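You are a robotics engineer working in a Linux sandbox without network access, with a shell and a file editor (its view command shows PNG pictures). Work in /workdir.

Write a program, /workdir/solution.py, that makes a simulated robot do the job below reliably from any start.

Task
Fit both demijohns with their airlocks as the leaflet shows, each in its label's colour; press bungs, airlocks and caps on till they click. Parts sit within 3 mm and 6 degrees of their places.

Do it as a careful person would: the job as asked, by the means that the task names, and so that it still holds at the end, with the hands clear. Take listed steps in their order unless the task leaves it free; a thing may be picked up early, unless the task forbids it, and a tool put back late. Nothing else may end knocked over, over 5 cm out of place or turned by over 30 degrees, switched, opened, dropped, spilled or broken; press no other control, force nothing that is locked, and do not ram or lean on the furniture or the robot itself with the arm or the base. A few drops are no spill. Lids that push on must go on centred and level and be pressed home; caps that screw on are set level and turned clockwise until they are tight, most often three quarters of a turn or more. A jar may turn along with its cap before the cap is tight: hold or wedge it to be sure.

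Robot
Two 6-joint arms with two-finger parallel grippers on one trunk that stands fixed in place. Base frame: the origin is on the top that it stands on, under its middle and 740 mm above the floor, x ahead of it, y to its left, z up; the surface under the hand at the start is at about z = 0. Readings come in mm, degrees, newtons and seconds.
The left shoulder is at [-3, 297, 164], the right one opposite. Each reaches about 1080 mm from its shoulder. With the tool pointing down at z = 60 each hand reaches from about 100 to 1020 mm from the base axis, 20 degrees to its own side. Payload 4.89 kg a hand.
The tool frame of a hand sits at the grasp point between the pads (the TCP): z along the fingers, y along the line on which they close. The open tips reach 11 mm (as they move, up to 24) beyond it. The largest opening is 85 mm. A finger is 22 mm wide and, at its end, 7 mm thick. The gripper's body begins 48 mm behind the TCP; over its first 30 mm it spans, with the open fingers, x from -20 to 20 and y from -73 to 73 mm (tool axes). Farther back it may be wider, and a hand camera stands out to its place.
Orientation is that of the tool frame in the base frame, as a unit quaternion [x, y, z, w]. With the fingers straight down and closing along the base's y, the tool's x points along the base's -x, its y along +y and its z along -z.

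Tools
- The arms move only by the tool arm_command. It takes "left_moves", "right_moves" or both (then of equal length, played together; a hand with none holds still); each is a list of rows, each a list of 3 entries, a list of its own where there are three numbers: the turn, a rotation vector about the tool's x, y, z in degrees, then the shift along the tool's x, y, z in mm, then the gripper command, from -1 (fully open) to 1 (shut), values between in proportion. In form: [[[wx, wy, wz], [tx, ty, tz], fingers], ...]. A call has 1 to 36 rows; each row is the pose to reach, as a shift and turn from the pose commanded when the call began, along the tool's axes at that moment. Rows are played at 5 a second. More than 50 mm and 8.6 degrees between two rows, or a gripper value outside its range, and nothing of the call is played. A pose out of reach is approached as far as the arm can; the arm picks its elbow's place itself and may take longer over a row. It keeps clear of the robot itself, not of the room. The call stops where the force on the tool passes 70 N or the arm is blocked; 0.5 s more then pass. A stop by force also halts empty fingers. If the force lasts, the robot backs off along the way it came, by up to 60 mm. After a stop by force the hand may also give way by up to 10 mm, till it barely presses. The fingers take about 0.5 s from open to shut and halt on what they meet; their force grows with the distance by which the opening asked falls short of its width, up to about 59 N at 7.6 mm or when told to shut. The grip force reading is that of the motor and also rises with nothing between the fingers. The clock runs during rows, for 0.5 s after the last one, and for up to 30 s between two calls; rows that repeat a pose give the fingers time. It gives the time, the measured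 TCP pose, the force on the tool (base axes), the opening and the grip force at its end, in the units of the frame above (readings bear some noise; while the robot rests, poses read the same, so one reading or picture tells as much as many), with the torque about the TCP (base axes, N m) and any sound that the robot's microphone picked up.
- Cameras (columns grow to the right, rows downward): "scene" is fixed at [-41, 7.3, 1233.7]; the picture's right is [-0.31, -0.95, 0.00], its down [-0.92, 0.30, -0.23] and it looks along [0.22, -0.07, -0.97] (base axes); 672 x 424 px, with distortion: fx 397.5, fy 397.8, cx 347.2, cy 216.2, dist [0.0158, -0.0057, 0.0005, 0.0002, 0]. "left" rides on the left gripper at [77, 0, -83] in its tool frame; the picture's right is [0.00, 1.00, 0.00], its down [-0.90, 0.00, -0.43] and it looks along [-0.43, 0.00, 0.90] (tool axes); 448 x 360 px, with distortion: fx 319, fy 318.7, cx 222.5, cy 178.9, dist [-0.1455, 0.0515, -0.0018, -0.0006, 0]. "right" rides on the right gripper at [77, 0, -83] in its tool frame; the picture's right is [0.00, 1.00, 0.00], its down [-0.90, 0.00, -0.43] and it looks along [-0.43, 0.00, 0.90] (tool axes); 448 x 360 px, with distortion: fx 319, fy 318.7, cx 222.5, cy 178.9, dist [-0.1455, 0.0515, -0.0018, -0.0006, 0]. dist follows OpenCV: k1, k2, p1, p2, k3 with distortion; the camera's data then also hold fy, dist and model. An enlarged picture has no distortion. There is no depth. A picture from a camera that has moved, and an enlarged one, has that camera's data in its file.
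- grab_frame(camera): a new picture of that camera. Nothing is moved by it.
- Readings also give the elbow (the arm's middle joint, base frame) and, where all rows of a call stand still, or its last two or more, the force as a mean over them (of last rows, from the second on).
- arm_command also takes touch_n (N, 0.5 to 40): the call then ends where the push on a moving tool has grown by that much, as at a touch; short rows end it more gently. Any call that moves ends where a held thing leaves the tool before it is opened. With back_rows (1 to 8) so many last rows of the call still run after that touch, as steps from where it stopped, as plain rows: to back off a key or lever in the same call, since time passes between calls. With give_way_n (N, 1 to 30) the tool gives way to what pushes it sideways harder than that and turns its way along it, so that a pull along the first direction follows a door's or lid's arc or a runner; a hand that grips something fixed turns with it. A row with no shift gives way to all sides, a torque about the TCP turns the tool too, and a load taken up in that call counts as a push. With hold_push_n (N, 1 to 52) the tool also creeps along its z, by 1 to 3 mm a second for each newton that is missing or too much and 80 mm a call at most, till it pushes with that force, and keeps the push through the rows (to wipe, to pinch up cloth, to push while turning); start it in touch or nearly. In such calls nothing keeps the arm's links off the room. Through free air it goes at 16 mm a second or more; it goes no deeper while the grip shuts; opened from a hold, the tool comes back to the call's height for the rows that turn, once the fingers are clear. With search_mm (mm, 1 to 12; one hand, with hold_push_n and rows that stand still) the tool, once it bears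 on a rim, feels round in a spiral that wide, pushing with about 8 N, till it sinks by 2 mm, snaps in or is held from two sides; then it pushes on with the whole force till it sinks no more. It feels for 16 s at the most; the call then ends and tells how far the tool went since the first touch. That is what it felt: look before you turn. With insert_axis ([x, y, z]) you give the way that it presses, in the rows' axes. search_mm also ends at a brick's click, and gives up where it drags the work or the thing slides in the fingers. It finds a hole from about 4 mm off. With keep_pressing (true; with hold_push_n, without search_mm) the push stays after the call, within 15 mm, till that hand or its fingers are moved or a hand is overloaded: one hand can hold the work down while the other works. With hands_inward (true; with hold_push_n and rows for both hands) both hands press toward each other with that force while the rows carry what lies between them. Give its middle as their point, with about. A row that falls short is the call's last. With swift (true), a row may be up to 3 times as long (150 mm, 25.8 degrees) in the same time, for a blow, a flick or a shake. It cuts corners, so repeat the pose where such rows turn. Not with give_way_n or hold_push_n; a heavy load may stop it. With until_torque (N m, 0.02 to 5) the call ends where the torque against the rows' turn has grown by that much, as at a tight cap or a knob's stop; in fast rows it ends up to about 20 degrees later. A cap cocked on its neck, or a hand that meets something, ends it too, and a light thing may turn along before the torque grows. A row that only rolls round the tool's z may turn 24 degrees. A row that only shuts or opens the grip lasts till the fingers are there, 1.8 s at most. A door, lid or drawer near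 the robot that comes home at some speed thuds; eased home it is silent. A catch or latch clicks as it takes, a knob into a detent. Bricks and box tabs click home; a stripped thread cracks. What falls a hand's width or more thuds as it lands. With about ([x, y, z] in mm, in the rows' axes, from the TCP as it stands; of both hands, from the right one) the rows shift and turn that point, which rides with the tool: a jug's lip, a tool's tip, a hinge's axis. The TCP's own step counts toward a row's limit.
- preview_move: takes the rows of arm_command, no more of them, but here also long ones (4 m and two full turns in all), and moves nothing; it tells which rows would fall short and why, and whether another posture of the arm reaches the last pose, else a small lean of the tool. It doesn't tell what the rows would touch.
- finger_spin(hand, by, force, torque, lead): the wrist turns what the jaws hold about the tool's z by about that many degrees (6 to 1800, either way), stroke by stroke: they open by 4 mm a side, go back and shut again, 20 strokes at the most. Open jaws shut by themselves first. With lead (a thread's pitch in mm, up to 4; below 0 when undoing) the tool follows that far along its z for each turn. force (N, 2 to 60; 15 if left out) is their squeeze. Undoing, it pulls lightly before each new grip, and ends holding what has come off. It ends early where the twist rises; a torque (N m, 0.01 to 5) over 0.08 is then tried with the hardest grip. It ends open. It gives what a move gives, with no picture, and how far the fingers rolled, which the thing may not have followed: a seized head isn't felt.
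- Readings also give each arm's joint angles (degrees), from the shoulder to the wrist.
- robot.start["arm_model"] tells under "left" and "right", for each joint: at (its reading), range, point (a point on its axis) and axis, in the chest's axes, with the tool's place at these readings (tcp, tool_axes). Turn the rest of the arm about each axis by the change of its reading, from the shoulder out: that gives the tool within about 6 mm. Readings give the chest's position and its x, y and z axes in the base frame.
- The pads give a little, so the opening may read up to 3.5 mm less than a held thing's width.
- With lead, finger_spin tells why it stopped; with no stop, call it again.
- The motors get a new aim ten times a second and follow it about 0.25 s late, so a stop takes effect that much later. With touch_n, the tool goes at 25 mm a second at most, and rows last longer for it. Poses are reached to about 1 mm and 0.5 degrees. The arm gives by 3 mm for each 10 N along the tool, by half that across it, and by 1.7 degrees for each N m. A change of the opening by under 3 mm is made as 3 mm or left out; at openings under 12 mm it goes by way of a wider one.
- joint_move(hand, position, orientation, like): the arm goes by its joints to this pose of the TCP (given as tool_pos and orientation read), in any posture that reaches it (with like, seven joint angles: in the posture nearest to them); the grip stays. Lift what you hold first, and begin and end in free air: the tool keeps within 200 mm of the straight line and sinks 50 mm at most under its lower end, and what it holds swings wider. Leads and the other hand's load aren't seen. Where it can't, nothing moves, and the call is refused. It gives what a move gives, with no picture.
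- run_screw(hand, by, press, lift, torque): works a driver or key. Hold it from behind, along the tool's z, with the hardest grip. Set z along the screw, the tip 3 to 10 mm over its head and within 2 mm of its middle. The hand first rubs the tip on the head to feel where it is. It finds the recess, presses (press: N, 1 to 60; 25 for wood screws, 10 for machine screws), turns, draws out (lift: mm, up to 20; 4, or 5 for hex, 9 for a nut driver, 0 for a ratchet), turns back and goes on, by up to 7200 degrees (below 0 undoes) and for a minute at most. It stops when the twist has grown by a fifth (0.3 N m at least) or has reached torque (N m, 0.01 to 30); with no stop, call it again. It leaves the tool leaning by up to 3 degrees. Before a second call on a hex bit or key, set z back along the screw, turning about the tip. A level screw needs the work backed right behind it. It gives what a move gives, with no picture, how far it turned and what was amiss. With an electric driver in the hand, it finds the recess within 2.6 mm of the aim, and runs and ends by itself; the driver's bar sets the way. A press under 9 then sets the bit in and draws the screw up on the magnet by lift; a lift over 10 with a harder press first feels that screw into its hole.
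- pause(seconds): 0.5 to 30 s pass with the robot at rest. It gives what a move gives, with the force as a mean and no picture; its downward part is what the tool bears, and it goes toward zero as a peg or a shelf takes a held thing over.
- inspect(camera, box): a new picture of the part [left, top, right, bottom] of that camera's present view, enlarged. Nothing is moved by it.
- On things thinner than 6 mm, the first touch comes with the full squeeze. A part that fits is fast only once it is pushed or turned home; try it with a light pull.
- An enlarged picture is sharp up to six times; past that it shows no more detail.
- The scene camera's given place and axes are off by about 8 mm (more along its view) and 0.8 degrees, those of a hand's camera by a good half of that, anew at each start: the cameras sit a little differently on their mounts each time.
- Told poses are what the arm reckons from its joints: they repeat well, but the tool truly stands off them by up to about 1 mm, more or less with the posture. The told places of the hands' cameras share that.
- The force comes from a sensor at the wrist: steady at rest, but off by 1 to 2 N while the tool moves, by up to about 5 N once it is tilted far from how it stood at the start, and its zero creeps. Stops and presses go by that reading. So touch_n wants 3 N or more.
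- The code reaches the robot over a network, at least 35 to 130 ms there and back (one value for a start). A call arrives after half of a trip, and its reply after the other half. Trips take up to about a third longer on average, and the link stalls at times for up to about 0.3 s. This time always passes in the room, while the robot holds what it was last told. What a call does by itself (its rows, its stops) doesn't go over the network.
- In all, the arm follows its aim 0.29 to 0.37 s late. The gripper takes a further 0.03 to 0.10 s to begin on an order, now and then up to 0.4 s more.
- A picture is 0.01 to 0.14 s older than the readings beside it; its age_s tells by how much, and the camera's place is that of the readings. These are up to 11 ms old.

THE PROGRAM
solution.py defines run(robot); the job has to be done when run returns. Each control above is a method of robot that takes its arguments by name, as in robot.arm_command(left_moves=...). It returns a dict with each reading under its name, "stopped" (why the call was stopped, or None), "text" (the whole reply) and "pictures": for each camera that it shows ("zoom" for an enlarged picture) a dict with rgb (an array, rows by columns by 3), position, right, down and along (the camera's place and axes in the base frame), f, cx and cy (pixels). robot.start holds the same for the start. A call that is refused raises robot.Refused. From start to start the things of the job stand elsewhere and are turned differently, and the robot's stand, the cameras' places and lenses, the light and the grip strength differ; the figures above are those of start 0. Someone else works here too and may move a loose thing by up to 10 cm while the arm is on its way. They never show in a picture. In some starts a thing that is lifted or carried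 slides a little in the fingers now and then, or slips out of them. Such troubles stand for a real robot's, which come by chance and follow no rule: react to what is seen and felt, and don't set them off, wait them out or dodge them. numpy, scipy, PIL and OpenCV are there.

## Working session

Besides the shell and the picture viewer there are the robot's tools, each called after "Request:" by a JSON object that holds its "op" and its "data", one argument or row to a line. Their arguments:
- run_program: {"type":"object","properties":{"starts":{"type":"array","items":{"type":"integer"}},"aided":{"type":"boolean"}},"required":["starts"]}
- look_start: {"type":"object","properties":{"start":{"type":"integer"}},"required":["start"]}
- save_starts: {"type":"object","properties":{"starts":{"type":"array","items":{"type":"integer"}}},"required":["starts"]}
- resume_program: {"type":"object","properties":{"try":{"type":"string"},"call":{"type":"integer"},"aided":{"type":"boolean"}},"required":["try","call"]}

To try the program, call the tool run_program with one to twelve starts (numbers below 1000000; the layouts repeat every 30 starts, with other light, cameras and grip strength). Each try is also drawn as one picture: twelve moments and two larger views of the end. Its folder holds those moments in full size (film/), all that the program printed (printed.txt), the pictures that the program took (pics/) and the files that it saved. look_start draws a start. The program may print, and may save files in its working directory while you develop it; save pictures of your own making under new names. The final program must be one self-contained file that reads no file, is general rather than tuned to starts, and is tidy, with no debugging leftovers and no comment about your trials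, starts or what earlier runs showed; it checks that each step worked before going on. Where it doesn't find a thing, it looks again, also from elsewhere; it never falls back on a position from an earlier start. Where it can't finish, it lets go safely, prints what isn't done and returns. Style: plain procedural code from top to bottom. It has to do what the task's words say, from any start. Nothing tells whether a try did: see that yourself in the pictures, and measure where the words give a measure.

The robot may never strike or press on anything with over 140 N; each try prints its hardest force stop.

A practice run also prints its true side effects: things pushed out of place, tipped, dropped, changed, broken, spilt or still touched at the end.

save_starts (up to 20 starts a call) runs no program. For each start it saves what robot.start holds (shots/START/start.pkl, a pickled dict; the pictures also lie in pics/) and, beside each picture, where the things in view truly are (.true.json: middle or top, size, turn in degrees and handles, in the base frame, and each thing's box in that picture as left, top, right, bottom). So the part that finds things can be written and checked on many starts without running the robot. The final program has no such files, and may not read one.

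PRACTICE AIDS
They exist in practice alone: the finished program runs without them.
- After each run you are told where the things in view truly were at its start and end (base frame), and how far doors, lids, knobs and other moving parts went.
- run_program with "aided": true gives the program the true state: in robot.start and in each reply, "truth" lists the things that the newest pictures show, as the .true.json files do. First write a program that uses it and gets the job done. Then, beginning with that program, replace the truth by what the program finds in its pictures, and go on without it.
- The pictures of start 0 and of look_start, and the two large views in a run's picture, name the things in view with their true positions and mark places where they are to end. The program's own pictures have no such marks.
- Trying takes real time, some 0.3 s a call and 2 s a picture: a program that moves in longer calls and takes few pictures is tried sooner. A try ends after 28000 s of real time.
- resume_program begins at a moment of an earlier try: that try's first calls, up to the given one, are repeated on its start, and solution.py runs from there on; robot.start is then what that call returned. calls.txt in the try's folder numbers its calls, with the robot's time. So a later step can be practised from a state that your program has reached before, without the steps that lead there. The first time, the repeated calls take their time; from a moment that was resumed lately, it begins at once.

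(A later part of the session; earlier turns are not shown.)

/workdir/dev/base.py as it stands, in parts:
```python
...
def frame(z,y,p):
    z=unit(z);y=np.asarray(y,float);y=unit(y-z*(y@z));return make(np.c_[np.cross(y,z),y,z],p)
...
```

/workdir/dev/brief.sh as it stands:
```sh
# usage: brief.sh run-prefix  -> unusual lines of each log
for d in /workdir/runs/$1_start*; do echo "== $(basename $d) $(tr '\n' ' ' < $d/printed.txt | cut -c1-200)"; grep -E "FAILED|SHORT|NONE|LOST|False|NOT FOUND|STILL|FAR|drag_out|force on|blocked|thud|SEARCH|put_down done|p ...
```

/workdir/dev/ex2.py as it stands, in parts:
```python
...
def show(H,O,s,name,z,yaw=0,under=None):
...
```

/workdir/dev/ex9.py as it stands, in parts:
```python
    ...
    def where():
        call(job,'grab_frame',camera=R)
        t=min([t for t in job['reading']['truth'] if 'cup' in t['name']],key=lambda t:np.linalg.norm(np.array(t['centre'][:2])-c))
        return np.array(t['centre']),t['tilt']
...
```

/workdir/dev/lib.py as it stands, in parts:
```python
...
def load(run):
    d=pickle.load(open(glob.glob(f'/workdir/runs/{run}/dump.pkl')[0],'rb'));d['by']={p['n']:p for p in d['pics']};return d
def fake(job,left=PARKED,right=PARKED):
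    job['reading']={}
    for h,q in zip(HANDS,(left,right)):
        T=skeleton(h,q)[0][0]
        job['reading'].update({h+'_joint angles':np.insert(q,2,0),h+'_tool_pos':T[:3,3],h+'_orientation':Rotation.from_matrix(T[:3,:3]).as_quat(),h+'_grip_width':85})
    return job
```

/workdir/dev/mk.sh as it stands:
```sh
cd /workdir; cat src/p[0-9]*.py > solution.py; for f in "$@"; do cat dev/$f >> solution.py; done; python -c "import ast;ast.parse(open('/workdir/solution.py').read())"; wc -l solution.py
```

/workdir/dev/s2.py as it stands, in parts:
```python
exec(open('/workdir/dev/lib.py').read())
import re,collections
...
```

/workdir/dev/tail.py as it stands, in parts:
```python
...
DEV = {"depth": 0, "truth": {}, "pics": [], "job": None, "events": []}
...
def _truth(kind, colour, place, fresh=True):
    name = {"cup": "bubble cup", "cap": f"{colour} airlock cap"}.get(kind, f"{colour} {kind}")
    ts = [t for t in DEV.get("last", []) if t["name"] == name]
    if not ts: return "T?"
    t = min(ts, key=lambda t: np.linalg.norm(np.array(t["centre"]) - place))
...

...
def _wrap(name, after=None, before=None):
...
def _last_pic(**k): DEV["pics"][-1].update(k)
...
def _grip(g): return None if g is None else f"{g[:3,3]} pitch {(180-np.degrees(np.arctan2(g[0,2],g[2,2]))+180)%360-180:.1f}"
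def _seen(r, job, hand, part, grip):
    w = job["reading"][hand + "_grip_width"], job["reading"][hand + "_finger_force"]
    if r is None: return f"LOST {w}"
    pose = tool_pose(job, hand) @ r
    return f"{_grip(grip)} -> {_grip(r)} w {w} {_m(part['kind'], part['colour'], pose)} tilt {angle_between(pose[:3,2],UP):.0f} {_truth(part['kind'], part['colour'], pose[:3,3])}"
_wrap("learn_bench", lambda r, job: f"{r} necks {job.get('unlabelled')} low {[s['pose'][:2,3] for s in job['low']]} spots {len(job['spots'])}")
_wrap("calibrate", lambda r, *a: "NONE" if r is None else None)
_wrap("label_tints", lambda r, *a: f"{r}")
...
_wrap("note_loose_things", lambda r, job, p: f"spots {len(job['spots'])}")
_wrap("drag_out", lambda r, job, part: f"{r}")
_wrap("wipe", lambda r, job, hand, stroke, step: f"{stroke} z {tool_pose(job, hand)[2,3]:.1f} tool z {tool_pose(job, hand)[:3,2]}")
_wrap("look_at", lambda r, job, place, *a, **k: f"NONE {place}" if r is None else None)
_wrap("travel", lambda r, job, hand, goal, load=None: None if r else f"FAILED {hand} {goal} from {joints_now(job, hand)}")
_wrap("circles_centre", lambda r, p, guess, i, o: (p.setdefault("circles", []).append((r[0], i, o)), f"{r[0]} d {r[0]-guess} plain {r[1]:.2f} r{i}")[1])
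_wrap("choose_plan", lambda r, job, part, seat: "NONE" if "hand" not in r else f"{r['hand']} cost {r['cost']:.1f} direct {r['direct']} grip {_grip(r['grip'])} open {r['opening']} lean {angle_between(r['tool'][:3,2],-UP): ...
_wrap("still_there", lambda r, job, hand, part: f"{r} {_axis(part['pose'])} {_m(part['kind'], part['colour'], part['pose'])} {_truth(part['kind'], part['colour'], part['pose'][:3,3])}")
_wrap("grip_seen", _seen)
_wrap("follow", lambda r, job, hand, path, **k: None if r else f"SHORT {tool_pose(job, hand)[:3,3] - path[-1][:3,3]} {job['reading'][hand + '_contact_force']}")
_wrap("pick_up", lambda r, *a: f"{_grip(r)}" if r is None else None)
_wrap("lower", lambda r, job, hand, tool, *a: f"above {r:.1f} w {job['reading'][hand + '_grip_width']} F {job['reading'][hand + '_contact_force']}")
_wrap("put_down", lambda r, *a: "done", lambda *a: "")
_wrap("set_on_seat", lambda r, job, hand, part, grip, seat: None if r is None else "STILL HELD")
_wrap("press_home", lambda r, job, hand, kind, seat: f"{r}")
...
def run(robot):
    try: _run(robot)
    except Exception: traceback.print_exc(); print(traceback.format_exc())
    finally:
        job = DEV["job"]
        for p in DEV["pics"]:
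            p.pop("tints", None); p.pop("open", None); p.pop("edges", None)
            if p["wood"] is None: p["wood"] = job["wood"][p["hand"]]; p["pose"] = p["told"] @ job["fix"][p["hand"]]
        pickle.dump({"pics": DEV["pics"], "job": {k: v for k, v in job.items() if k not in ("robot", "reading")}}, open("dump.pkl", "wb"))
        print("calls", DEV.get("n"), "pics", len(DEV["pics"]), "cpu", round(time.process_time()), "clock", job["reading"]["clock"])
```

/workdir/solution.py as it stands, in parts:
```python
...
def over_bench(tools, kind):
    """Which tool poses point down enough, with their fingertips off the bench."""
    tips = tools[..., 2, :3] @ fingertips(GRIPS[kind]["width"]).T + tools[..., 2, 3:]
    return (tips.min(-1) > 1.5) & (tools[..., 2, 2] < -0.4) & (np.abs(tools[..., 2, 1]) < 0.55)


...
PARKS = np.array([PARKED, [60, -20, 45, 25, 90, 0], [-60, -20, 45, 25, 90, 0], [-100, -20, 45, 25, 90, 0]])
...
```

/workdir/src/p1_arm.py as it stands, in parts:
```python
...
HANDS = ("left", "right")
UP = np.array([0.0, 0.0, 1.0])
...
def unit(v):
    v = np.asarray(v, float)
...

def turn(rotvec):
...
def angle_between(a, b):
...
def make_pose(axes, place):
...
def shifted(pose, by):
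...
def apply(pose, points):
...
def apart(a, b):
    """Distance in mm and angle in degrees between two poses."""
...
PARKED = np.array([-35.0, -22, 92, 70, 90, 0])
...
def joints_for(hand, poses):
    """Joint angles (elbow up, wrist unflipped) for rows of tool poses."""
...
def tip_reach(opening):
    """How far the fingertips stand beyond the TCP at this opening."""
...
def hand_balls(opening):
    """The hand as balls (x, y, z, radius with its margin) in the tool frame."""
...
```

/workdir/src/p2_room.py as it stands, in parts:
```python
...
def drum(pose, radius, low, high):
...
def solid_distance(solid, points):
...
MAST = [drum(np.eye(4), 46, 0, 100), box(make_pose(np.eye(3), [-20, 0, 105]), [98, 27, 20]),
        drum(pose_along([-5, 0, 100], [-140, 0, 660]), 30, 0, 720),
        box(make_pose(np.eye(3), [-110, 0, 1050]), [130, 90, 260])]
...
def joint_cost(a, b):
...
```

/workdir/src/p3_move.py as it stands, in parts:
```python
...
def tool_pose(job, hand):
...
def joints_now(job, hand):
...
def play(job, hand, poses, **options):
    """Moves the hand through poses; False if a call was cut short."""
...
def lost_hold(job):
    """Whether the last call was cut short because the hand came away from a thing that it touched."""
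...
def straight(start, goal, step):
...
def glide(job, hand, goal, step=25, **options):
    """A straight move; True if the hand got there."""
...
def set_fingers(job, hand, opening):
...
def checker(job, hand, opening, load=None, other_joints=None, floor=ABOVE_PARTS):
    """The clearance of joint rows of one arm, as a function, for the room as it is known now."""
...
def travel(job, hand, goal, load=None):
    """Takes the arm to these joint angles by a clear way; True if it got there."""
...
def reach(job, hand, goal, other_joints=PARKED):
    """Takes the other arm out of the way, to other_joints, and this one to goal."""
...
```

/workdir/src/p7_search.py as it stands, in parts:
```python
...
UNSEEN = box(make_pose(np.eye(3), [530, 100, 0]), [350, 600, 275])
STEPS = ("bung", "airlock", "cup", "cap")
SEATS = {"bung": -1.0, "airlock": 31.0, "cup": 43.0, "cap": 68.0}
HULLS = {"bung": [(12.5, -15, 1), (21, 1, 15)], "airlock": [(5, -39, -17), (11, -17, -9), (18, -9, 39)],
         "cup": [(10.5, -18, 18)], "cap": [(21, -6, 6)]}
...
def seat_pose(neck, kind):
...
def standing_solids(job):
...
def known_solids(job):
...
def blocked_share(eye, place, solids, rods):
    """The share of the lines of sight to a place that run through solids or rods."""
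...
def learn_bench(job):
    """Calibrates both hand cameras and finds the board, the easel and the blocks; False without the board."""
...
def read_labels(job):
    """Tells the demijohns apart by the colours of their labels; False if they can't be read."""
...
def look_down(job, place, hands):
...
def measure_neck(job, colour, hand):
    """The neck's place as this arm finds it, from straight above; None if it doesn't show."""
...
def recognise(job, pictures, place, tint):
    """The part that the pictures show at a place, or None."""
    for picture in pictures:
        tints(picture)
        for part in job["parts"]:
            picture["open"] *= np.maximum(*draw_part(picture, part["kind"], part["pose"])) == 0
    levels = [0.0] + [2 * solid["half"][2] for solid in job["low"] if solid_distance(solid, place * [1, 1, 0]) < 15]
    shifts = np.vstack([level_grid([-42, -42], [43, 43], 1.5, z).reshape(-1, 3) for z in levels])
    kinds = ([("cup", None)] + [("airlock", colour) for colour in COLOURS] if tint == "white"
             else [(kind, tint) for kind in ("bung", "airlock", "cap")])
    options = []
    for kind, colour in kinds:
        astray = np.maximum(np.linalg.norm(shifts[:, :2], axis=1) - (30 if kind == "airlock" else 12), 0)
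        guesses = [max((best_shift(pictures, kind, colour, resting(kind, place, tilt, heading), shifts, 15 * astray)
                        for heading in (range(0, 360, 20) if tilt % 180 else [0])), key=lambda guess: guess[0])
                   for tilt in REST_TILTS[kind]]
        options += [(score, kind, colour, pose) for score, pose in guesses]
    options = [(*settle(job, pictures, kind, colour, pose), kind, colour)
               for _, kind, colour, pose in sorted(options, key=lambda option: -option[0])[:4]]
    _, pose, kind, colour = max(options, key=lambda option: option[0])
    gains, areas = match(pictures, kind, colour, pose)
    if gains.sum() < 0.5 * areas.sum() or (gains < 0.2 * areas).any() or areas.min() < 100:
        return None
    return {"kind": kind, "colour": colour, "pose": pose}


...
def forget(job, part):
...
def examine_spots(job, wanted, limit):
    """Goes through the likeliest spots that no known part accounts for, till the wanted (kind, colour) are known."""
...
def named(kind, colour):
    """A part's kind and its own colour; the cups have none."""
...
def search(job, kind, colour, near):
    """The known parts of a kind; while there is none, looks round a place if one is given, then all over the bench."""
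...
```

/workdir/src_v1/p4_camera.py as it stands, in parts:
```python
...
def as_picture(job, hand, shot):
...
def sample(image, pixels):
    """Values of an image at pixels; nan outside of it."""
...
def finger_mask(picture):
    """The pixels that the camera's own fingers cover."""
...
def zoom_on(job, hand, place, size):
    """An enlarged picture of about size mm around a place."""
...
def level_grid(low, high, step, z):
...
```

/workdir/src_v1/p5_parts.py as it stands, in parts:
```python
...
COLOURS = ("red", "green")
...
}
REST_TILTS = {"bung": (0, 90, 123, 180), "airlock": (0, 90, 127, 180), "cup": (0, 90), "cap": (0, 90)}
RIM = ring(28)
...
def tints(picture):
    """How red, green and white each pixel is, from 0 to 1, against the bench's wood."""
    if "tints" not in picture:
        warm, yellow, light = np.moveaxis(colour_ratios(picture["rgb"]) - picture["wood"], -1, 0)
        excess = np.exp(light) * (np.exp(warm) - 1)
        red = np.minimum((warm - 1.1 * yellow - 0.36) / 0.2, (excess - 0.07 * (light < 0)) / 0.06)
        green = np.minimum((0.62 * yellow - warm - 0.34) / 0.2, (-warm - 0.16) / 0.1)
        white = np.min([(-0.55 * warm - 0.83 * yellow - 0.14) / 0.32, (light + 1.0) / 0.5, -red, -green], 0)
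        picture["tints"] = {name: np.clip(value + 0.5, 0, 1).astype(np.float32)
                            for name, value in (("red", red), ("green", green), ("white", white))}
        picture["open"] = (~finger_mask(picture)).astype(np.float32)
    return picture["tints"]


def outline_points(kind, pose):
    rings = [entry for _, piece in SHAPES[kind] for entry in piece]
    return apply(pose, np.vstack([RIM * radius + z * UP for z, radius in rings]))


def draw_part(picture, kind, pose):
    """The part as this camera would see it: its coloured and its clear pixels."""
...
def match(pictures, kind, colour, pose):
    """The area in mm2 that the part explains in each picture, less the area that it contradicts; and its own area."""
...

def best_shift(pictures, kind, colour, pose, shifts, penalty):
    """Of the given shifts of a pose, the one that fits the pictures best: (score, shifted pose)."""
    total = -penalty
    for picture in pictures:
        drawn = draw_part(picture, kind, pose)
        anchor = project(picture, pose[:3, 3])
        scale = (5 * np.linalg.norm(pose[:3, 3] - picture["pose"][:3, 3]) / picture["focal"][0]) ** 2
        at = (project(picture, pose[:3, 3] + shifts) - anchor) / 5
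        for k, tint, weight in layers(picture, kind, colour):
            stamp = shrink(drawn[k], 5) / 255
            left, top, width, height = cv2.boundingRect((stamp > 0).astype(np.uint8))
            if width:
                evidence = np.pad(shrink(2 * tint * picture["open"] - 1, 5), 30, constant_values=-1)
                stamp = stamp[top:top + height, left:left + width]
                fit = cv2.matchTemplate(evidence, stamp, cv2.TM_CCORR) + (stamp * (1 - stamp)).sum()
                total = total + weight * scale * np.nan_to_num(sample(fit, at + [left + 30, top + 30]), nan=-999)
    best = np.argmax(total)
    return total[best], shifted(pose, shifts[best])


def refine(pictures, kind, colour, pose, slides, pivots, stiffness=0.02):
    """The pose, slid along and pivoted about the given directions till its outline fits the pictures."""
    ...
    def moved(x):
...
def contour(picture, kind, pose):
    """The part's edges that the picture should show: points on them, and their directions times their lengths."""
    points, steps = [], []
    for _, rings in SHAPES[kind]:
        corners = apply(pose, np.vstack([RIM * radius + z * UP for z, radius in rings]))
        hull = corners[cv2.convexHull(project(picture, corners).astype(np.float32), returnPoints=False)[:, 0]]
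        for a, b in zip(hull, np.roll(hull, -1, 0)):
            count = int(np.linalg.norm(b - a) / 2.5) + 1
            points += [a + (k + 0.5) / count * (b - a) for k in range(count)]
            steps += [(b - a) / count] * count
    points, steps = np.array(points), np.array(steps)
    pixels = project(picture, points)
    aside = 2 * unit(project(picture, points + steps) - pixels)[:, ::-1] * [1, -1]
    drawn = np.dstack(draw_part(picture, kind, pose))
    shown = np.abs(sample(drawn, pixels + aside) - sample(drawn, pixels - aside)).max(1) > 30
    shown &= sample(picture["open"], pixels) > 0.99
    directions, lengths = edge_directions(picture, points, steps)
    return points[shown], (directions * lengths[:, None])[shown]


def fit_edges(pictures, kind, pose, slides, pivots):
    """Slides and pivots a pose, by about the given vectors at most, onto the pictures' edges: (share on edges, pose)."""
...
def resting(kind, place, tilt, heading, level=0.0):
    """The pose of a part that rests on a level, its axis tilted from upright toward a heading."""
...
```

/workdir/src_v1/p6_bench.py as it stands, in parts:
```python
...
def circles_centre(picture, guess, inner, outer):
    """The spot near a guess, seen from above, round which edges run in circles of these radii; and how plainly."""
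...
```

```bash
cd /workdir; cat > src/p8_grasp.py <<'E'


# ---------------------------------------------------------------- choosing a grip
# A grip is the part's pose in the tool frame: the fingers close across the part's axis. A grip's rule gives
# span: where along its axis the part is held; within: the stretch of that axis that the fingers keep to;
# hold: the length of contact that is wanted; pitch: the handiest angle between the fingers and the axis.

ANYWHERE = (-99, 99)
SEAT_RULES = {
    "bung": {"kind": "bung", "width": 42, "squeeze": 37, "span": (1, 14), "within": (2.5, 99), "hold": 11, "pitch": 0},
    "airlock": {"kind": "airlock", "width": 36, "squeeze": 29, "span": (3, 38), "within": (-2, 99), "hold": 20, "pitch": -45},
    "cup": {"kind": "cup", "width": 21, "squeeze": 15, "span": (-18, 17.5), "within": (4, 99), "hold": 6, "pitch": 0},
    "cap": {"kind": "cap", "width": 42, "squeeze": 35, "span": (-6, 5.5), "within": (-22, 99), "hold": 9, "pitch": 0},
}
STEM_RULE = {"kind": "airlock", "width": 10, "squeeze": 3, "span": (-35, -18), "within": (-99, -18.5), "hold": 12, "pitch": 90}
SPARE_TILTS = {"bung": (0, 59, 90), "airlock": (90,), "cup": (0, 90), "cap": (0, 90, 180)}
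LEAST_ROOM = -3
SPINS = np.array([make_pose(turn([0, 0, angle]), [0, 0, 0]) for angle in range(0, 360, 15)])


def fingertips(width):
    """The corners of the fingers' ends in the tool frame."""
    return np.array([(x, y * (width / 2 + 7), tip_reach(width) - back)
                     for x in (-11, 11) for y in (-1, 1) for back in (0, 30)])


def grips_at(rule, pitch):
    """The sound grips at a pitch and their costs, the best first."""
    axes, tip = turn([0, 180 - pitch, 0]), tip_reach(rule["width"])
    origins = level_grid([-45, -25], [45.1, 65], 1.5, 0).reshape(-1, 3)[:, [0, 2, 1]]
    line = origins[:, None] + np.arange(*rule["span"], 0.5)[:, None] * axes[:, 2]
    contact = np.min([0.5 * ((np.abs(p[..., 0]) < 10.5) & (p[..., 2] < tip) & (p[..., 2] > tip - 30)).sum(1)
                      for p in (line - 1.5 * axes[:, 0], line, line + 1.5 * axes[:, 0])], 0)
    corners = fingertips(rule["width"]) @ axes[:, 2] - (origins @ axes[:, 2])[:, None]
    off_middle = np.abs(([0, 0, tip - 8] - origins) @ axes[:, 0])
    costs = 20 * np.maximum(1 - contact / rule["hold"], 0) + 0.25 * off_middle
    if rule is SEAT_RULES[rule["kind"]]:
        costs += ((0.6 if rule["kind"] == "cup" else 0.05) * (rule["span"][1] - corners.min(1))
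                  + abs(pitch - rule["pitch"]) / 8 + 10 * (rule["kind"] == "airlock" and 0 < pitch < 75))
    sound = np.flatnonzero((corners.min(1) >= rule["within"][0]) & (corners.max(1) <= rule["within"][1])
                           & (contact >= max(4, 0.4 * rule["hold"])))
    sound = sound[np.argsort(costs[sound])]
    return np.array([make_pose(axes, origin) for origin in origins[sound]]).reshape(-1, 4, 4), costs[sound]


def load_of(hold):
    """A held part as balls in the tool frame."""
    return np.array([[*apply(hold["grip"], [0, 0, z]), radius + 2] for radius, low, high in HULLS[hold["rule"]["kind"]]
                     for z in np.linspace(low + 4, high - 4, 3)])


def tools_round(pose, grip):
    """The tool poses, all round its axis, that hold a part at this pose."""
    return pose @ SPINS @ np.linalg.inv(grip)


def bench_path(tool):
    """From clear above the bench down to a tool pose on it."""
    return [shifted(tool, up * UP - back * tool[:3, 2]) for up, back in ((70, 45), (50, 22), (30, 0), (14, 0), (0, 0))]


def seat_path(tool):
    return [shifted(tool, up * UP) for up in (75, 50, 25, 12)]


def over_bench(tools, rule):
    """Which tool poses point down enough, with their fingertips off the bench."""
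    tips = tools[..., 2, :3] @ fingertips(rule["width"]).T + tools[..., 2, 3:]
    return (tips.min(-1) > 1.5) & (tools[..., 2, 2] < -0.4) & (np.abs(tools[..., 2, 1]) < 0.55)


def tightness(room):
    return 1.2 * np.maximum(12 - room, 0) + 6 * np.maximum(2 - room, 0)


def path_costs(job, hand, paths, opening, load, other_joints, least):
    """A cost for each path of tool poses, the higher the less room it has; infinite under the least room."""
    if not len(paths):
        return np.zeros(0)
    joints = joints_for(hand, paths)
    room, own = (v.reshape(len(paths), -1).min(1) for v in checker(job, hand, opening, None, other_joints, -12)(joints))
    joints = joints.reshape(len(paths), -1, 6)
    costs = tightness(room) + 0.5 * np.maximum(15 - own, 0) + np.abs(joints[:, 0, 4] - 90) / 30
    costs[(room < least) | (own < 1) | (np.abs(np.diff(joints, axis=1)).max((1, 2)) > 25)] = np.inf
    usable = np.flatnonzero(np.isfinite(costs))
    if len(usable):
        costs[usable[checker(job, hand, opening, load, other_joints)(joints[usable, 0])[0] < 6]] = np.inf
    return costs


def seat_options(job, hold, seat):
    """The tool poses that bring a held part to its seat, with their costs, the best first."""
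    tools, width = tools_round(seat, hold["grip"]), hold["rule"]["width"]
    if hold["rule"]["kind"] == "cup":
        rim = seat[2, 3] - SEATS["cup"] + AIRLOCK_RIM
        tools[:, 2, 3] += rim - apply(tools[0], fingertips(width))[:, 2].min()
    paths = [seat_path(tool) for tool in tools]
    costs = path_costs(job, hold["hand"], paths, width + 12, load_of(hold), hold["other_joints"], 4)
    return [(costs[k], tools[k]) for k in np.argsort(costs) if np.isfinite(costs[k])]


def spare_place(job, hand):
    """An open place on the bench within easy reach of this hand."""
    places = level_grid([200, -480], [560, 481], 20, 10).reshape(-1, 3)
    room = np.min([solid_distance(solid, places) for solid in known_solids(job) + MAST], 0)
    handy = np.linalg.norm(places[:, :2] - [450, 300 if hand == "left" else -300], axis=1)
    return places[np.argmax(np.minimum(room, 110) - 0.12 * handy)]


def spare_options(job, hold):
    """The tool poses that lay a held part down at a spare place, as handily as may be, the best first."""
    place, rule, options = spare_place(job, hold["hand"]), hold["rule"], []
    for rank, tilt in enumerate(SPARE_TILTS[rule["kind"]]):
        tools = np.vstack([tools_round(resting(rule["kind"], place, tilt, heading), hold["grip"])
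                           for heading in (range(0, 360, 30) if tilt % 180 else [0])])
        tools = tools[over_bench(shift_up(tools, 3), rule) & (np.abs(tools[:, 2, 1]) < 0.1)]
        paths = [bench_path(tool) for tool in tools]
        costs = path_costs(job, hold["hand"], paths, rule["width"] + 12, load_of(hold), hold["other_joints"], 2)
        options += [(cost + 15 * rank, tool) for cost, tool in zip(costs, tools) if np.isfinite(cost)]
    return sorted(options, key=lambda option: option[0])


def hand_room(tools, opening, solids):
    """The room that the front of the hand has at each of these tool poses."""
    balls = hand_balls(opening)
    points = balls[:, :3] @ tools[:, :3, :3].transpose(0, 2, 1) + tools[:, None, :3, 3]
    room = points[..., 2].min(1) + 8
    for solid in solids:
        near = np.linalg.norm(points - solid["pose"][:3, 3], axis=2) < np.linalg.norm(solid["half"]) + balls[:, 3] + 12
        gaps = np.full(near.shape, 12.0)
        gaps[near] = solid_distance(solid, points[near]) - np.broadcast_to(balls[:, 3], near.shape)[near]
        room = np.minimum(room, gaps.min(1))
    return room


def ways_to_take(job, pose, rule):
    """Ways for a hand to take a part at this pose, whatever its arm has to do, the best first."""
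    solids, ways = known_solids(job) + MAST, []
    for pitch in range(-165, 181, 15):
        grips, costs = grips_at(rule, pitch)
        all_tools = pose @ SPINS[:, None] @ np.linalg.inv(grips)
        for tools, usable in zip(all_tools, over_bench(all_tools, rule)):
            best, way, rows = np.inf, None, np.flatnonzero(usable)
            for some, (spare, toll) in itertools.product((rows[:6], rows[6::2]), ((20, 0), (10, 4), (5, 8))):
                if len(some) and costs[some[0]] + toll < best:
                    room = hand_room(tools[some], rule["width"] + spare, solids)
                    total = np.where(room > LEAST_ROOM, costs[some] + toll + tightness(room), np.inf)
                    if total.min() < best:
                        best, k = total.min(), some[np.argmin(total)]
                        way = {"rule": rule, "grip": grips[k], "tool": tools[k], "opening": rule["width"] + spare,
                               "cost": costs[k] + toll}
            if way is not None:
                awkward = 6 * (1 + way["tool"][2, 2]) + 25 * abs(way["tool"][2, 1])
                ways.append((best + awkward, dict(way, cost=way["cost"] + awkward)))
    return [way for _, way in sorted(ways, key=lambda entry: entry[0])]


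def plan_pick(job, ways, goal_options, other_joints, limit):
    """The best of these ways with a hand that can also take the part on to a goal; None if all cost over the limit."""
    best, goals = None, {}
    for way, hand in itertools.product(ways, HANDS):
        plan, tool = dict(way, hand=hand, other_joints=other_joints), way["tool"]
        plan["cost"] += 40 * sum(h == hand and apart(tool, failed)[0] < 15 and apart(tool, failed)[1] < 25
                                 for h, failed in job["failed"])
        plan["cost"] += joint_cost(joints_for(hand, tool)[0], joints_now(job, hand)) / 100
        if plan["cost"] < limit:
            plan["cost"] += path_costs(job, hand, [bench_path(tool)], way["opening"], load_of(way), other_joints, LEAST_ROOM)[0]
        if plan["cost"] < limit:
            key = hand, way["grip"].tobytes()
            if key not in goals:
                goals[key] = min([cost for cost, _ in goal_options(plan)], default=np.inf)
            plan["cost"] += goals[key]
        if plan["cost"] < limit:
            best, limit = plan, plan["cost"]
    return best


def choose_plan(job, part, seat):
    """How to take a part: straight to its seat if that goes well, else to lay it down better first; or None."""
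    rule, best, limit = SEAT_RULES[part["kind"]], None, np.inf
    for rule in [rule, dict(rule, within=ANYWHERE)] + [STEM_RULE] * (part["kind"] == "airlock"):
        direct = rule is SEAT_RULES[part["kind"]]
        ways = ways_to_take(job, part["pose"], rule) if limit > 40 else []
        for park in PARKS:
            toll = 30 * (not direct) + 8 * (park[0] != PARKED[0])
            plan = plan_pick(job, ways, lambda hold: seat_options(job, hold, seat) if direct else spare_options(job, hold),
                             park, limit - toll)
            if plan is not None:
                best, limit = dict(plan, direct=direct), plan["cost"] + toll
            if limit < 35:
                break
    return best
E
cat > src/p9_job.py <<'E'


# ---------------------------------------------------------------- handling the parts
# A hold is a plan that has been carried out as far as the grasp: its grip is kept up to date from then on.

PRESS_OPENING = {"bung": 14, "airlock": 28, "cap": 20}
SEATED_WITHIN = {"bung": 8, "airlock": 6, "cup": 3, "cap": 5.5}
FINGERS_DOWN = np.diag([-1.0, 1, -1])


def holding(job, hold):
    return hold["rule"]["squeeze"] + 1.2 < job["reading"][hold["hand"] + "_grip_width"] < hold["rule"]["width"] + 2.5


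def squared(grip):
    """A grip as the shutting fingers leave it: the part midway between them, its axis across theirs."""
    return make_pose(turn([0, np.degrees(np.arctan2(grip[0, 2], grip[2, 2])), 0]), grip[:3, 3] * [1, 0, 1])


def still_there(job, hand, part):
    """Looks at a part from where the hand is and brings its pose up to date; False if it has moved."""
    kind, colour, place = part["kind"], part["colour"], part["pose"][:3, 3]
    picture = zoom_on(job, hand, place, 130)
    if (place[2] > 100 or blocked_share(picture["pose"][:3, 3], place, standing_solids(job), []) > 0.35
            or match([picture], kind, colour, part["pose"])[1][0] < 100):
        return True
    if kind == "cup":
        share, pose = fit_edges([picture], kind, part["pose"], 3 * np.eye(3)[:2], 4 * UP)
    else:
        pose = refine([picture], kind, colour, part["pose"], np.eye(3)[:2], UP, 0.3)
        share = explained([picture], kind, colour, pose)
    distance, angle = apart(pose, part["pose"])
    if share < 0.25 or distance > 5 or angle > 7:
        return False
    part["pose"] = pose
    return True


def seen_in_hand(picture, part, grip):
    """Where near a grip the part shows between the fingers, and how much better it fits there than at that grip."""
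    kind, colour, tool = part["kind"], part["colour"], picture["tool"]
    slides, pivot, pose = tool[:3, [0, 2]].T, tool[:3, 1], tool @ grip
    turned = {angle: make_pose(turn(angle * pivot) @ pose[:3, :3], pose[:3, 3]) for angle in range(-36, 37, 9)}
    if kind == "cup":
        before, _ = fit_edges([picture], kind, pose, 1.2 * slides, 2 * pivot)
        share, pose = max((fit_edges([picture], kind, guess, 8 * slides, 8 * pivot) for guess in turned.values()),
                          key=lambda option: option[0])
    else:
        before, steps = explained([picture], kind, colour, pose), level_grid([-15, -15], [16, 16], 1.5, 0).reshape(-1, 3)
        tolls = 4 * np.linalg.norm(steps, axis=1)
        _, pose = max((best_shift([picture], kind, colour, guess, steps[:, :2] @ slides, tolls + 1.5 * abs(angle))
                       for angle, guess in turned.items()), key=lambda option: option[0])
        pose = refine([picture], kind, colour, pose, slides, pivot, 0.3)
        share = explained([picture], kind, colour, pose)
    return np.linalg.inv(tool) @ pose, share - before


def has_slid(job, hold):
    """Compares the held part with how it looked when it was grasped; True, with the grip put right, if it has slid."""
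    picture = zoom_on(job, hold["hand"], (tool_pose(job, hold["hand"]) @ hold["grip"])[:3, 3], 120)
    looks, gain = seen_in_hand(picture, hold["part"], hold.get("looks", hold["grip"]))
    slid = "looks" in hold and gain > 0.13
    if slid:
        hold["grip"] = squared(looks @ np.linalg.inv(hold["looks"]) @ hold["grip"])
    if slid or "looks" not in hold:
        hold["looks"] = looks
    return slid


def move_to(job, hand, tool, opening, other_joints=PARKED):
    """Takes the empty hand to a pose by a clear way, with its fingers at this opening."""
    job["opening"][hand] = opening
    if not reach(job, hand, joints_for(hand, tool)[0], other_joints):
        return False
    if abs(job["reading"][hand + "_grip_width"] - opening) > 2:
        set_fingers(job, hand, opening)
    return True


def follow(job, hand, path, **options):
    """Moves the hand straight from pose to pose; True if it got to the last one."""
    corners = [tool_pose(job, hand)] + list(path)
    poses = [pose for a, b in zip(corners, corners[1:]) for pose in straight(a, b, 15)]
    return play(job, hand, poses + poses[-1:], **options) and apart(tool_pose(job, hand), path[-1])[0] < 3


def back_off(job, hand, tool):
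    """Draws the hand back from a pose on the bench, along the way that it came."""
    for _ in range(3):
        path = [pose for pose in bench_path(tool)[:0:-1] if pose[2, 3] > tool_pose(job, hand)[2, 3] + 3]
        if follow(job, hand, path + bench_path(tool)[:1]) or not lost_hold(job):
            return


def pick_up(job, part, plan):
    """Takes a part as planned and lifts it; the hold, or None."""
    hand, hold = plan["hand"], None
    on_part = np.linalg.inv(part["pose"]) @ plan["tool"]
    job["parts"].append(part)
    if not move_to(job, hand, bench_path(plan["tool"])[0], plan["opening"], plan["other_joints"]):
        job["failed"].append((hand, plan["tool"]))
        return None
    forget(job, part)
    if not still_there(job, hand, part):
        return None
    tool = part["pose"] @ on_part
    arrived = follow(job, hand, bench_path(tool)[1:], touch_n=6)
    there = still_there(job, hand, part)
    if there and arrived:
        set_fingers(job, hand, plan["rule"]["squeeze"])
        if holding(job, plan):
            hold = dict(plan, part=part, grip=squared(np.linalg.inv(tool_pose(job, hand)) @ part["pose"]))
            has_slid(job, hold)
        else:
            set_fingers(job, hand, plan["opening"])
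    if there and hold is None:
        job["failed"].append((hand, tool))
    back_off(job, hand, tool)
    return hold if hold is not None and holding(job, hold) else None


def carry(job, hold, goal_options, path_to):
    """Takes a held part to the start of the path to one of its goals; the tool pose of that goal, or None."""
    hand = hold["hand"]
    has_slid(job, hold)
    for _ in range(4):
        options = goal_options(hold)
        if not options:
            break
        starts = joints_for(hand, [path_to(tool)[0] for _, tool in options])
        order = np.argsort([cost for cost, _ in options] + joint_cost(starts, joints_now(job, hand)) / 25)
        for k in order[:4]:
            arrived = travel(job, hand, starts[k], load_of(hold))
            if arrived or not holding(job, hold):
                break
        if not (arrived and holding(job, hold)):
            break
        if not has_slid(job, hold):
            return options[k][1]
    return None


def lower(job, hand, tool, gently, beyond):
    """Lowers the hand till it touches, at most a little beyond a pose; how far above that pose it halted."""
    if glide(job, hand, shifted(tool, gently * UP), touch_n=8):
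        glide(job, hand, shifted(tool, -beyond * UP), step=3, touch_n=4)
    return tool_pose(job, hand)[2, 3] - tool[2, 3]


def rise(job, hand, height):
    goal = shifted(tool_pose(job, hand), height * UP)
    for _ in range(3):
        if glide(job, hand, goal, step=15) or not lost_hold(job):
            return


def put_down(job, hold):
    """Lays a held part down at an open place on the bench, and lets go."""
    hand = hold["hand"]
    tool = carry(job, hold, lambda hold: spare_options(job, hold), bench_path)
    if not holding(job, hold):
        return
    if tool is None:
        tool = shifted(tool_pose(job, hand), -(tool_pose(job, hand) @ hold["grip"])[2, 3] * UP)
    else:
        follow(job, hand, bench_path(tool)[1:-2], touch_n=8)
    lower(job, hand, tool, 14, 3)
    tool = tool_pose(job, hand)
    set_fingers(job, hand, hold["rule"]["width"] + 12)
    back_off(job, hand, tool)


def set_on_seat(job, hold, seat):
    """Sets a held part onto its seat and lets go; it stays in the hand if it won't go on."""
    hand, kind = hold["hand"], hold["rule"]["kind"]
    for _ in range(3):
        tool = carry(job, hold, lambda hold: seat_options(job, hold, seat), seat_path)
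        if tool is None:
            return
        glide(job, hand, seat_path(tool)[0])
        above = lower(job, hand, tool, 36, 4)
        if above > SEATED_WITHIN[kind] and kind != "cup" and holding(job, hold):
            play(job, hand, [tool_pose(job, hand)] * 3, hold_push_n=9, search_mm=5, insert_axis=(-tool[2, :3]).tolist())
            above = tool_pose(job, hand)[2, 3] - tool[2, 3]
        if above < SEATED_WITHIN[kind] or not holding(job, hold):
            set_fingers(job, hand, hold["rule"]["width"] + 12)
        rise(job, hand, 75 - above)
        if not holding(job, hold):
            return


def come_over(job, hand, place, opening, headings):
    """Brings the fingertips, pointing down, over a place; the tool pose at which they would reach it, or None."""
    tools = [make_pose(turn([0, 0, heading]) @ FINGERS_DOWN, place + tip_reach(opening) * UP) for heading in headings]
    costs = path_costs(job, hand, [seat_path(shifted(tool, 10 * UP)) for tool in tools], opening, None, PARKED, 4)
    costs += joint_cost(joints_for(hand, tools), joints_now(job, hand)) / 25
    for k in np.argsort(costs)[:3]:
        if np.isfinite(costs[k]) and move_to(job, hand, shifted(tools[k], 60 * UP), opening):
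            return tools[k]
    return None


def press_home(job, hand, kind, seat):
    """Presses a part down with the fingertips, harder by degrees, till it clicks.

    Gives how far it then stands above its seat, or None if it isn't there."""
    above = None
    for _ in range(2):
        tool = come_over(job, hand, apply(seat, HULLS[kind][-1][2] * UP), PRESS_OPENING[kind], range(0, 360, 15))
        if tool is None:
            break
        above = lower(job, hand, tool, 16, 4)
        for force in (10, 18, 26, 34, 42, 50):
            if (job["clicked"] and above < 2.5) or not -3 < above < 20:
                break
            play(job, hand, [tool_pose(job, hand)] * 6, hold_push_n=force)
            above = tool_pose(job, hand)[2, 3] - tool[2, 3]
        rise(job, hand, 50)
        if above < -3:
            return None
        if job["clicked"] and above < 2.5:
            break
    return above


def cup_offset(job, hand, neck):
    """How far the cup's top stands off the airlock's middle, from straight above; None if it doesn't show."""
    rim = neck + AIRLOCK_RIM * UP
    picture = look_down(job, rim, [hand])
    if picture is None:
        return None
    rim, _ = circles_centre(picture, rim, 15, 19)
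    top, plainness = circles_centre(picture, rim - 9 * UP, 9.3, 11.2)
    return (top - rim) * [1, 1, 0] if plainness > 0.1 else None


def centre_cup(job, hand, neck):
    """Slides the cup to the airlock's middle with the shut fingertips.

    Gives how far it then stands off that middle, or None if it isn't there."""
    offset = cup_offset(job, hand, neck)
    for _ in range(6):
        if offset is None or np.linalg.norm(offset) < 1.5:
            break
        stroke = -unit(offset) * min(np.linalg.norm(offset), 4)
        heading = np.degrees(np.arctan2(offset[1], offset[0]))
        top = neck + (SEATS["cup"] + 18) * UP - stroke / 2
        tool = come_over(job, hand, top, 0, heading + np.array([0, 180, 20, -20, 160, 200]))
        if tool is None:
            break
        if abs(lower(job, hand, tool, 14, 4)) < 3:
            start = tool_pose(job, hand)
            goal = shifted(start, stroke)
            play(job, hand, [start] * 2 + straight(start, goal, 1) + [goal] * 2, hold_push_n=5)
        rise(job, hand, 50)
        offset = cup_offset(job, hand, neck)
    return None if offset is None else np.linalg.norm(offset)


# ---------------------------------------------------------------- the job

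def finish(job, hand, part, colour):
    """Brings a part that was left at its seat home; True if it is home.

    One that stands proud of its seat is listed as loose again, to be taken off."""
    kind, neck = part["kind"], job["measured"][colour, hand]
    job["fitted"][colour].append(kind)
    off = centre_cup(job, hand, neck) if kind == "cup" else press_home(job, hand, kind, seat_pose(neck, kind))
    if off is not None and (off < 2.5 or kind == "cup"):
        return True
    job["fitted"][colour].pop()
    if off is not None:
        job["parts"].append(dict(part, pose=shifted(seat_pose(neck, kind), off * UP)))
    return False


def fit(job, kind, colour):
    """Fits one part to the demijohn of this colour; False if that couldn't be done."""
    last_seen = None
    for _ in range(12):
        seat = seat_pose(job["necks"][colour], kind)
        part = min(search(job, kind, colour, last_seen), key=lambda part: apart(part["pose"], seat)[0], default=None)
        if part is None:
            return False
        forget(job, part)
        last_seen = part["pose"][:3, 3]
        plan = choose_plan(job, part, seat)
        if plan is None:
            job["barren"].append({"place": last_seen, "colour": part["colour"] or "white"})
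            continue
        hand = plan["hand"]
        neck = measure_neck(job, colour, hand)
        if neck is None:
            return False
        hold = pick_up(job, part, plan)
        if hold is None:
            continue
        job["clicked"] = False
        if plan["direct"]:
            set_on_seat(job, hold, seat_pose(neck, kind))
        if holding(job, hold):
            put_down(job, hold)
        last_seen = (tool_pose(job, hand) @ hold["grip"])[:3, 3]
        if np.linalg.norm((last_seen - neck)[:2]) < 50 and finish(job, hand, part, colour):
            return True
    return False


def park(job):
    for hand in HANDS + HANDS[:1]:
        job["opening"][hand] = 85
        travel(job, hand, PARKED)


def new_job(robot):
    """All that the program knows and keeps track of."""
    job = {"robot": robot, "reading": robot.start, "clicked": False, "rng": np.random.default_rng(0),
           "opening": dict.fromkeys(HANDS, 85), "fix": dict.fromkeys(HANDS, np.eye(4)), "wood": dict.fromkeys(HANDS),
           "tall": [UNSEEN], "low": [], "parts": [], "spots": [], "barren": [], "necks": {}, "measured": {},
           "failed": [], "fitted": {colour: [] for colour in COLOURS}}
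    job["lens"] = {hand: as_picture(job, hand, robot.start["pictures"][hand]) for hand in HANDS}
    job["mount"] = {hand: np.linalg.inv(tool_pose(job, hand)) @ job["lens"][hand]["told"] for hand in HANDS}
    return job


def run(robot):
    job = new_job(robot)
    park(job)
    if learn_bench(job) and read_labels(job):
        examine_spots(job, [named(kind, colour) for kind in STEPS for colour in COLOURS], 14)
        for step, colour in itertools.product(range(len(STEPS)), COLOURS):
            if len(job["fitted"][colour]) == step:
                fit(job, STEPS[step], colour)
    park(job)
    undone = [f"{kind} on the {colour} demijohn" for kind in STEPS for colour in COLOURS
              if kind not in job["fitted"][colour]]
    print("Not done: " + ", ".join(undone) if undone else "Both demijohns are fitted.")
E
cat > dev/ed.py <<'E'
def sub(f,a,b,n=1):
    f=('/workdir/src/' if f[0]=='p' else '/workdir/')+f
    s=open(f).read();assert s.count(a)>=1,(f,a);assert n==0 or s.count(a)==n,(f,a,s.count(a));open(f,'w').write(s.replace(a,b))
def cut(f,a,b,new):
    f=('/workdir/src/' if f[0]=='p' else '/workdir/')+f
    s=open(f).read();i=s.index(a);j=s.index(b,i) if b else len(s);open(f,'w').write(s[:i]+new+s[j:])
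E
python - <<'E'
exec(open('/workdir/dev/ed.py').read())
sub('p8_grasp.py','over_bench(shift_up(tools, 3), rule)','over_bench(tools, rule, -1.5)')
sub('p8_grasp.py','def over_bench(tools, rule):','def over_bench(tools, rule, gap):')
sub('p8_grasp.py','with their fingertips off the bench','with their fingertips at least a gap above the bench')
sub('p8_grasp.py','(tips.min(-1) > 1.5)','(tips.min(-1) > gap)')
sub('p8_grasp.py','over_bench(all_tools, rule)','over_bench(all_tools, rule, 1.5)')
sub('p8_grasp.py','LEAST_ROOM = -3\n','LEAST_ROOM = -3\nPARKS = np.array([PARKED, [60, -20, 45, 25, 90, 0], [-60, -20, 45, 25, 90, 0], [-100, -20, 45, 25, 90, 0]])\n')
sub('p7_search.py','HULLS = {','AIRLOCK_RIM = 70.0\nHULLS = {')
sub('p5_parts.py','''REST_TILTS = {"bung": (0, 90, 123, 180), "airlock": (0, 90, 127, 180), "cup": (0, 90), "cap": (0, 90)}''','''REST_TILTS = {"bung": (0, 59, 90, 180), "airlock": (0, 60, 90, 120, 180), "cup": (0, 90), "cap": (0, 90)}''')
sub('p5_parts.py','''def best_shift(''','''def explained(pictures, kind, colour, pose):
    """The same as a share of the part's own area."""
    gains, areas = match(pictures, kind, colour, pose)
    return gains.sum() / max(areas.sum(), 100)


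def best_shift(''')
sub('p5_parts.py','''    shown &= sample(picture["open"], pixels) > 0.99''','''    shown &= sample(unhidden(picture), pixels) > 0.99''')
sub('p5_parts.py','''        picture["open"] = (~finger_mask(picture)).astype(np.float32)
    return picture["tints"]
''','''    return picture["tints"]


def unhidden(picture):
    """1 for the pixels where a part may show, 0 for the others."""
    if "unhidden" not in picture:
        picture["unhidden"] = (~finger_mask(picture)).astype(np.float32)
    return picture["unhidden"]
''')
sub('p5_parts.py','picture["open"]','unhidden(picture)',0)
sub('p7_search.py','''        tints(picture)
        for part in job["parts"]:
            picture["open"] *= np.maximum(*draw_part(picture, part["kind"], part["pose"])) == 0''','''        for part in job["parts"]:
            unhidden(picture)[np.maximum(*draw_part(picture, part["kind"], part["pose"])) > 0] = 0''')
cut('dev/tail.py','def _seen(','_wrap("learn_bench"','''_sih = seen_in_hand
def seen_in_hand(picture, part, grip):
    r = _sih(picture, part, grip); DEV["gain"] = r[1]; return r
def _slid(r, job, hold):
    hand, part = hold["hand"], hold["part"]
    pose = tool_pose(job, hand) @ hold["grip"]; _last_pic(fit=(part["kind"], part["colour"], pose))
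    return f"{'SLID' if r else 'ok'} gain {DEV['gain']:.2f} {_grip(hold['grip'])} w {job['reading'][hand + '_grip_width']} tilt {angle_between(pose[:3,2],UP):.0f} {_truth(part['kind'], part['colour'], pose[:3,3])}"
''')
sub('dev/tail.py','_wrap("grip_seen", _seen)','_wrap("has_slid", _slid)')
sub('dev/tail.py','''_wrap("drag_out", lambda r, job, part: f"{r}")
_wrap("wipe", lambda r, job, hand, stroke, step: f"{stroke} z {tool_pose(job, hand)[2,3]:.1f} tool z {tool_pose(job, hand)[:3,2]}")
''','')
sub('dev/tail.py','''"NONE" if "hand" not in r else f"{r['hand']} cost''','''"NONE" if r is None else f"{r['hand']} w{r['rule']['width']} cost''')
sub('dev/tail.py','''lambda r, job, hand, part, grip, seat: None if r is None else "STILL HELD")''','''lambda r, job, hold, seat: "STILL HELD" if holding(job, hold) else None)''')
sub('dev/tail.py','''lambda r, *a: f"{_grip(r)}" if r is None else None)''','''lambda r, *a: "NONE" if r is None else None)''')
sub('dev/tail.py','p.pop("open", None)','p.pop("unhidden", None)')
sub('dev/brief.sh','|drag_out|','|SLID|')
E
cat > dev/g4.py <<'E'
exec(open('/workdir/dev/lib.py').read())
import collections
d=load('025_start4');job=fake(d['job']);job['failed']=[];job['parts']=[];rng=np.random.default_rng(int(sys.argv[1]))
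print([s['pose'][:3,3] for s in job['low']])
R=collections.defaultdict(list)
for kind,tilts in dict(bung=(0,59,180),airlock=(90,180),cup=(0,90,180),cap=(0,180)).items():
  job['fitted']={c:list(STEPS[:STEPS.index(kind)]) for c in COLOURS}
  for tilt in tilts:
    n=0
    while n<10:
        place=np.array([rng.uniform(20,560),rng.uniform(-450,450),0]);level=16*(solid_distance(job['board'],place+8*UP)<-8+0.01)
        pose=resting(kind,place,tilt,rng.uniform(0,360),level);pts=outline_points(kind,pose)+0.5*UP
        gap=min(solid_distance(s,pts).min() for s in known_solids(job)+MAST+[drum(make_pose(np.eye(3),[60,y,0]),62,0,200) for y in(-420,420)])
        if gap<0 or (gap>25 and rng.random()<0.7): continue
        n+=1;t0=time.time();r=choose_plan(job,dict(kind=kind,colour='red',pose=pose),seat_pose(job['necks']['red'],kind))
        R[kind,tilt].append(f"X{pose[:3,3].round()}" if r is None else ('d' if r['direct'] else 's' if r['rule']['width']>10 else 'stem')+f"{r['cost']:.0f}({time.time()-t0:.0f}s)")
    print(kind,tilt,*R[kind,tilt],flush=True)
E
python dev/g4.py 0
```

```text
[array([318.,  30.,   8.]), array([308., 288.,  10.]), array([ 310., -230.,   14.])]
bung 0 d5(1s) d3(1s) X[  35. -338.   15.] X[558. 433.  15.] d9(1s) d8(1s) X[557. 404.  15.] d5(1s) d4(1s) d3(0s)
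bung 59 d9(0s) d12(0s) d13(0s) d20(0s) d9(0s) d15(0s) d13(0s) d11(0s) X[ 43. 290.  17.] X[538. 383.  17.]
bung 180 s35(6s) s36(3s) s37(3s) s38(2s) s35(6s) s36(5s) s36(5s) s36(3s) s35(4s) s35(5s)
airlock 90 stem2(2s) d13(1s) d6(0s) d6(1s) d6(0s) d8(0s) d9(1s) d17(0s) d10(1s) d30(1s)
airlock 180 s5(10s) s7(9s) s3(7s) s3(7s) d36(5s) X[545. 154.  39.] s4(10s) s3(8s) stem3(12s) s6(6s)
cup 0 X[ 137. -382.   18.] d9(2s) d9(2s) d9(2s) X[545. 358.  18.] d13(2s) d9(2s) d8(1s) d5(1s) d9(2s)
cup 90 d19(0s) d31(0s) d17(0s) d24(0s) s18(2s) d17(0s) d22(0s) d17(0s) s29(2s) d18(0s)
cup 180 s22(8s) s33(7s) s21(6s) s32(5s) X[255. 434.  18.] X[127. 387.  18.] X[536. 195.  18.] X[529. 272.  18.] X[553. 286.  18.] s28(7s)
cap 0 d2(1s) d2(1s) d2(1s) d12(1s) d4(1s) d8(1s) X[  90. -337.    6.] d8(1s) d2(1s) d1(0s)
cap 180 s21(4s) X[121. 348.   6.] s22(5s) X[ 151. -428.    6.] s21(4s) s23(3s) s21(8s) s22(9s) s21(7s) X[ 77. 320.   6.]
```

```bash
cd /workdir; python - <<'E'
exec(open('/workdir/dev/ed.py').read())
sub('p8_grasp.py','"within": (-22, 99)','"within": (-40, 99)')
E
sh dev/mk.sh tail.py
```

```text
1796 solution.py
```

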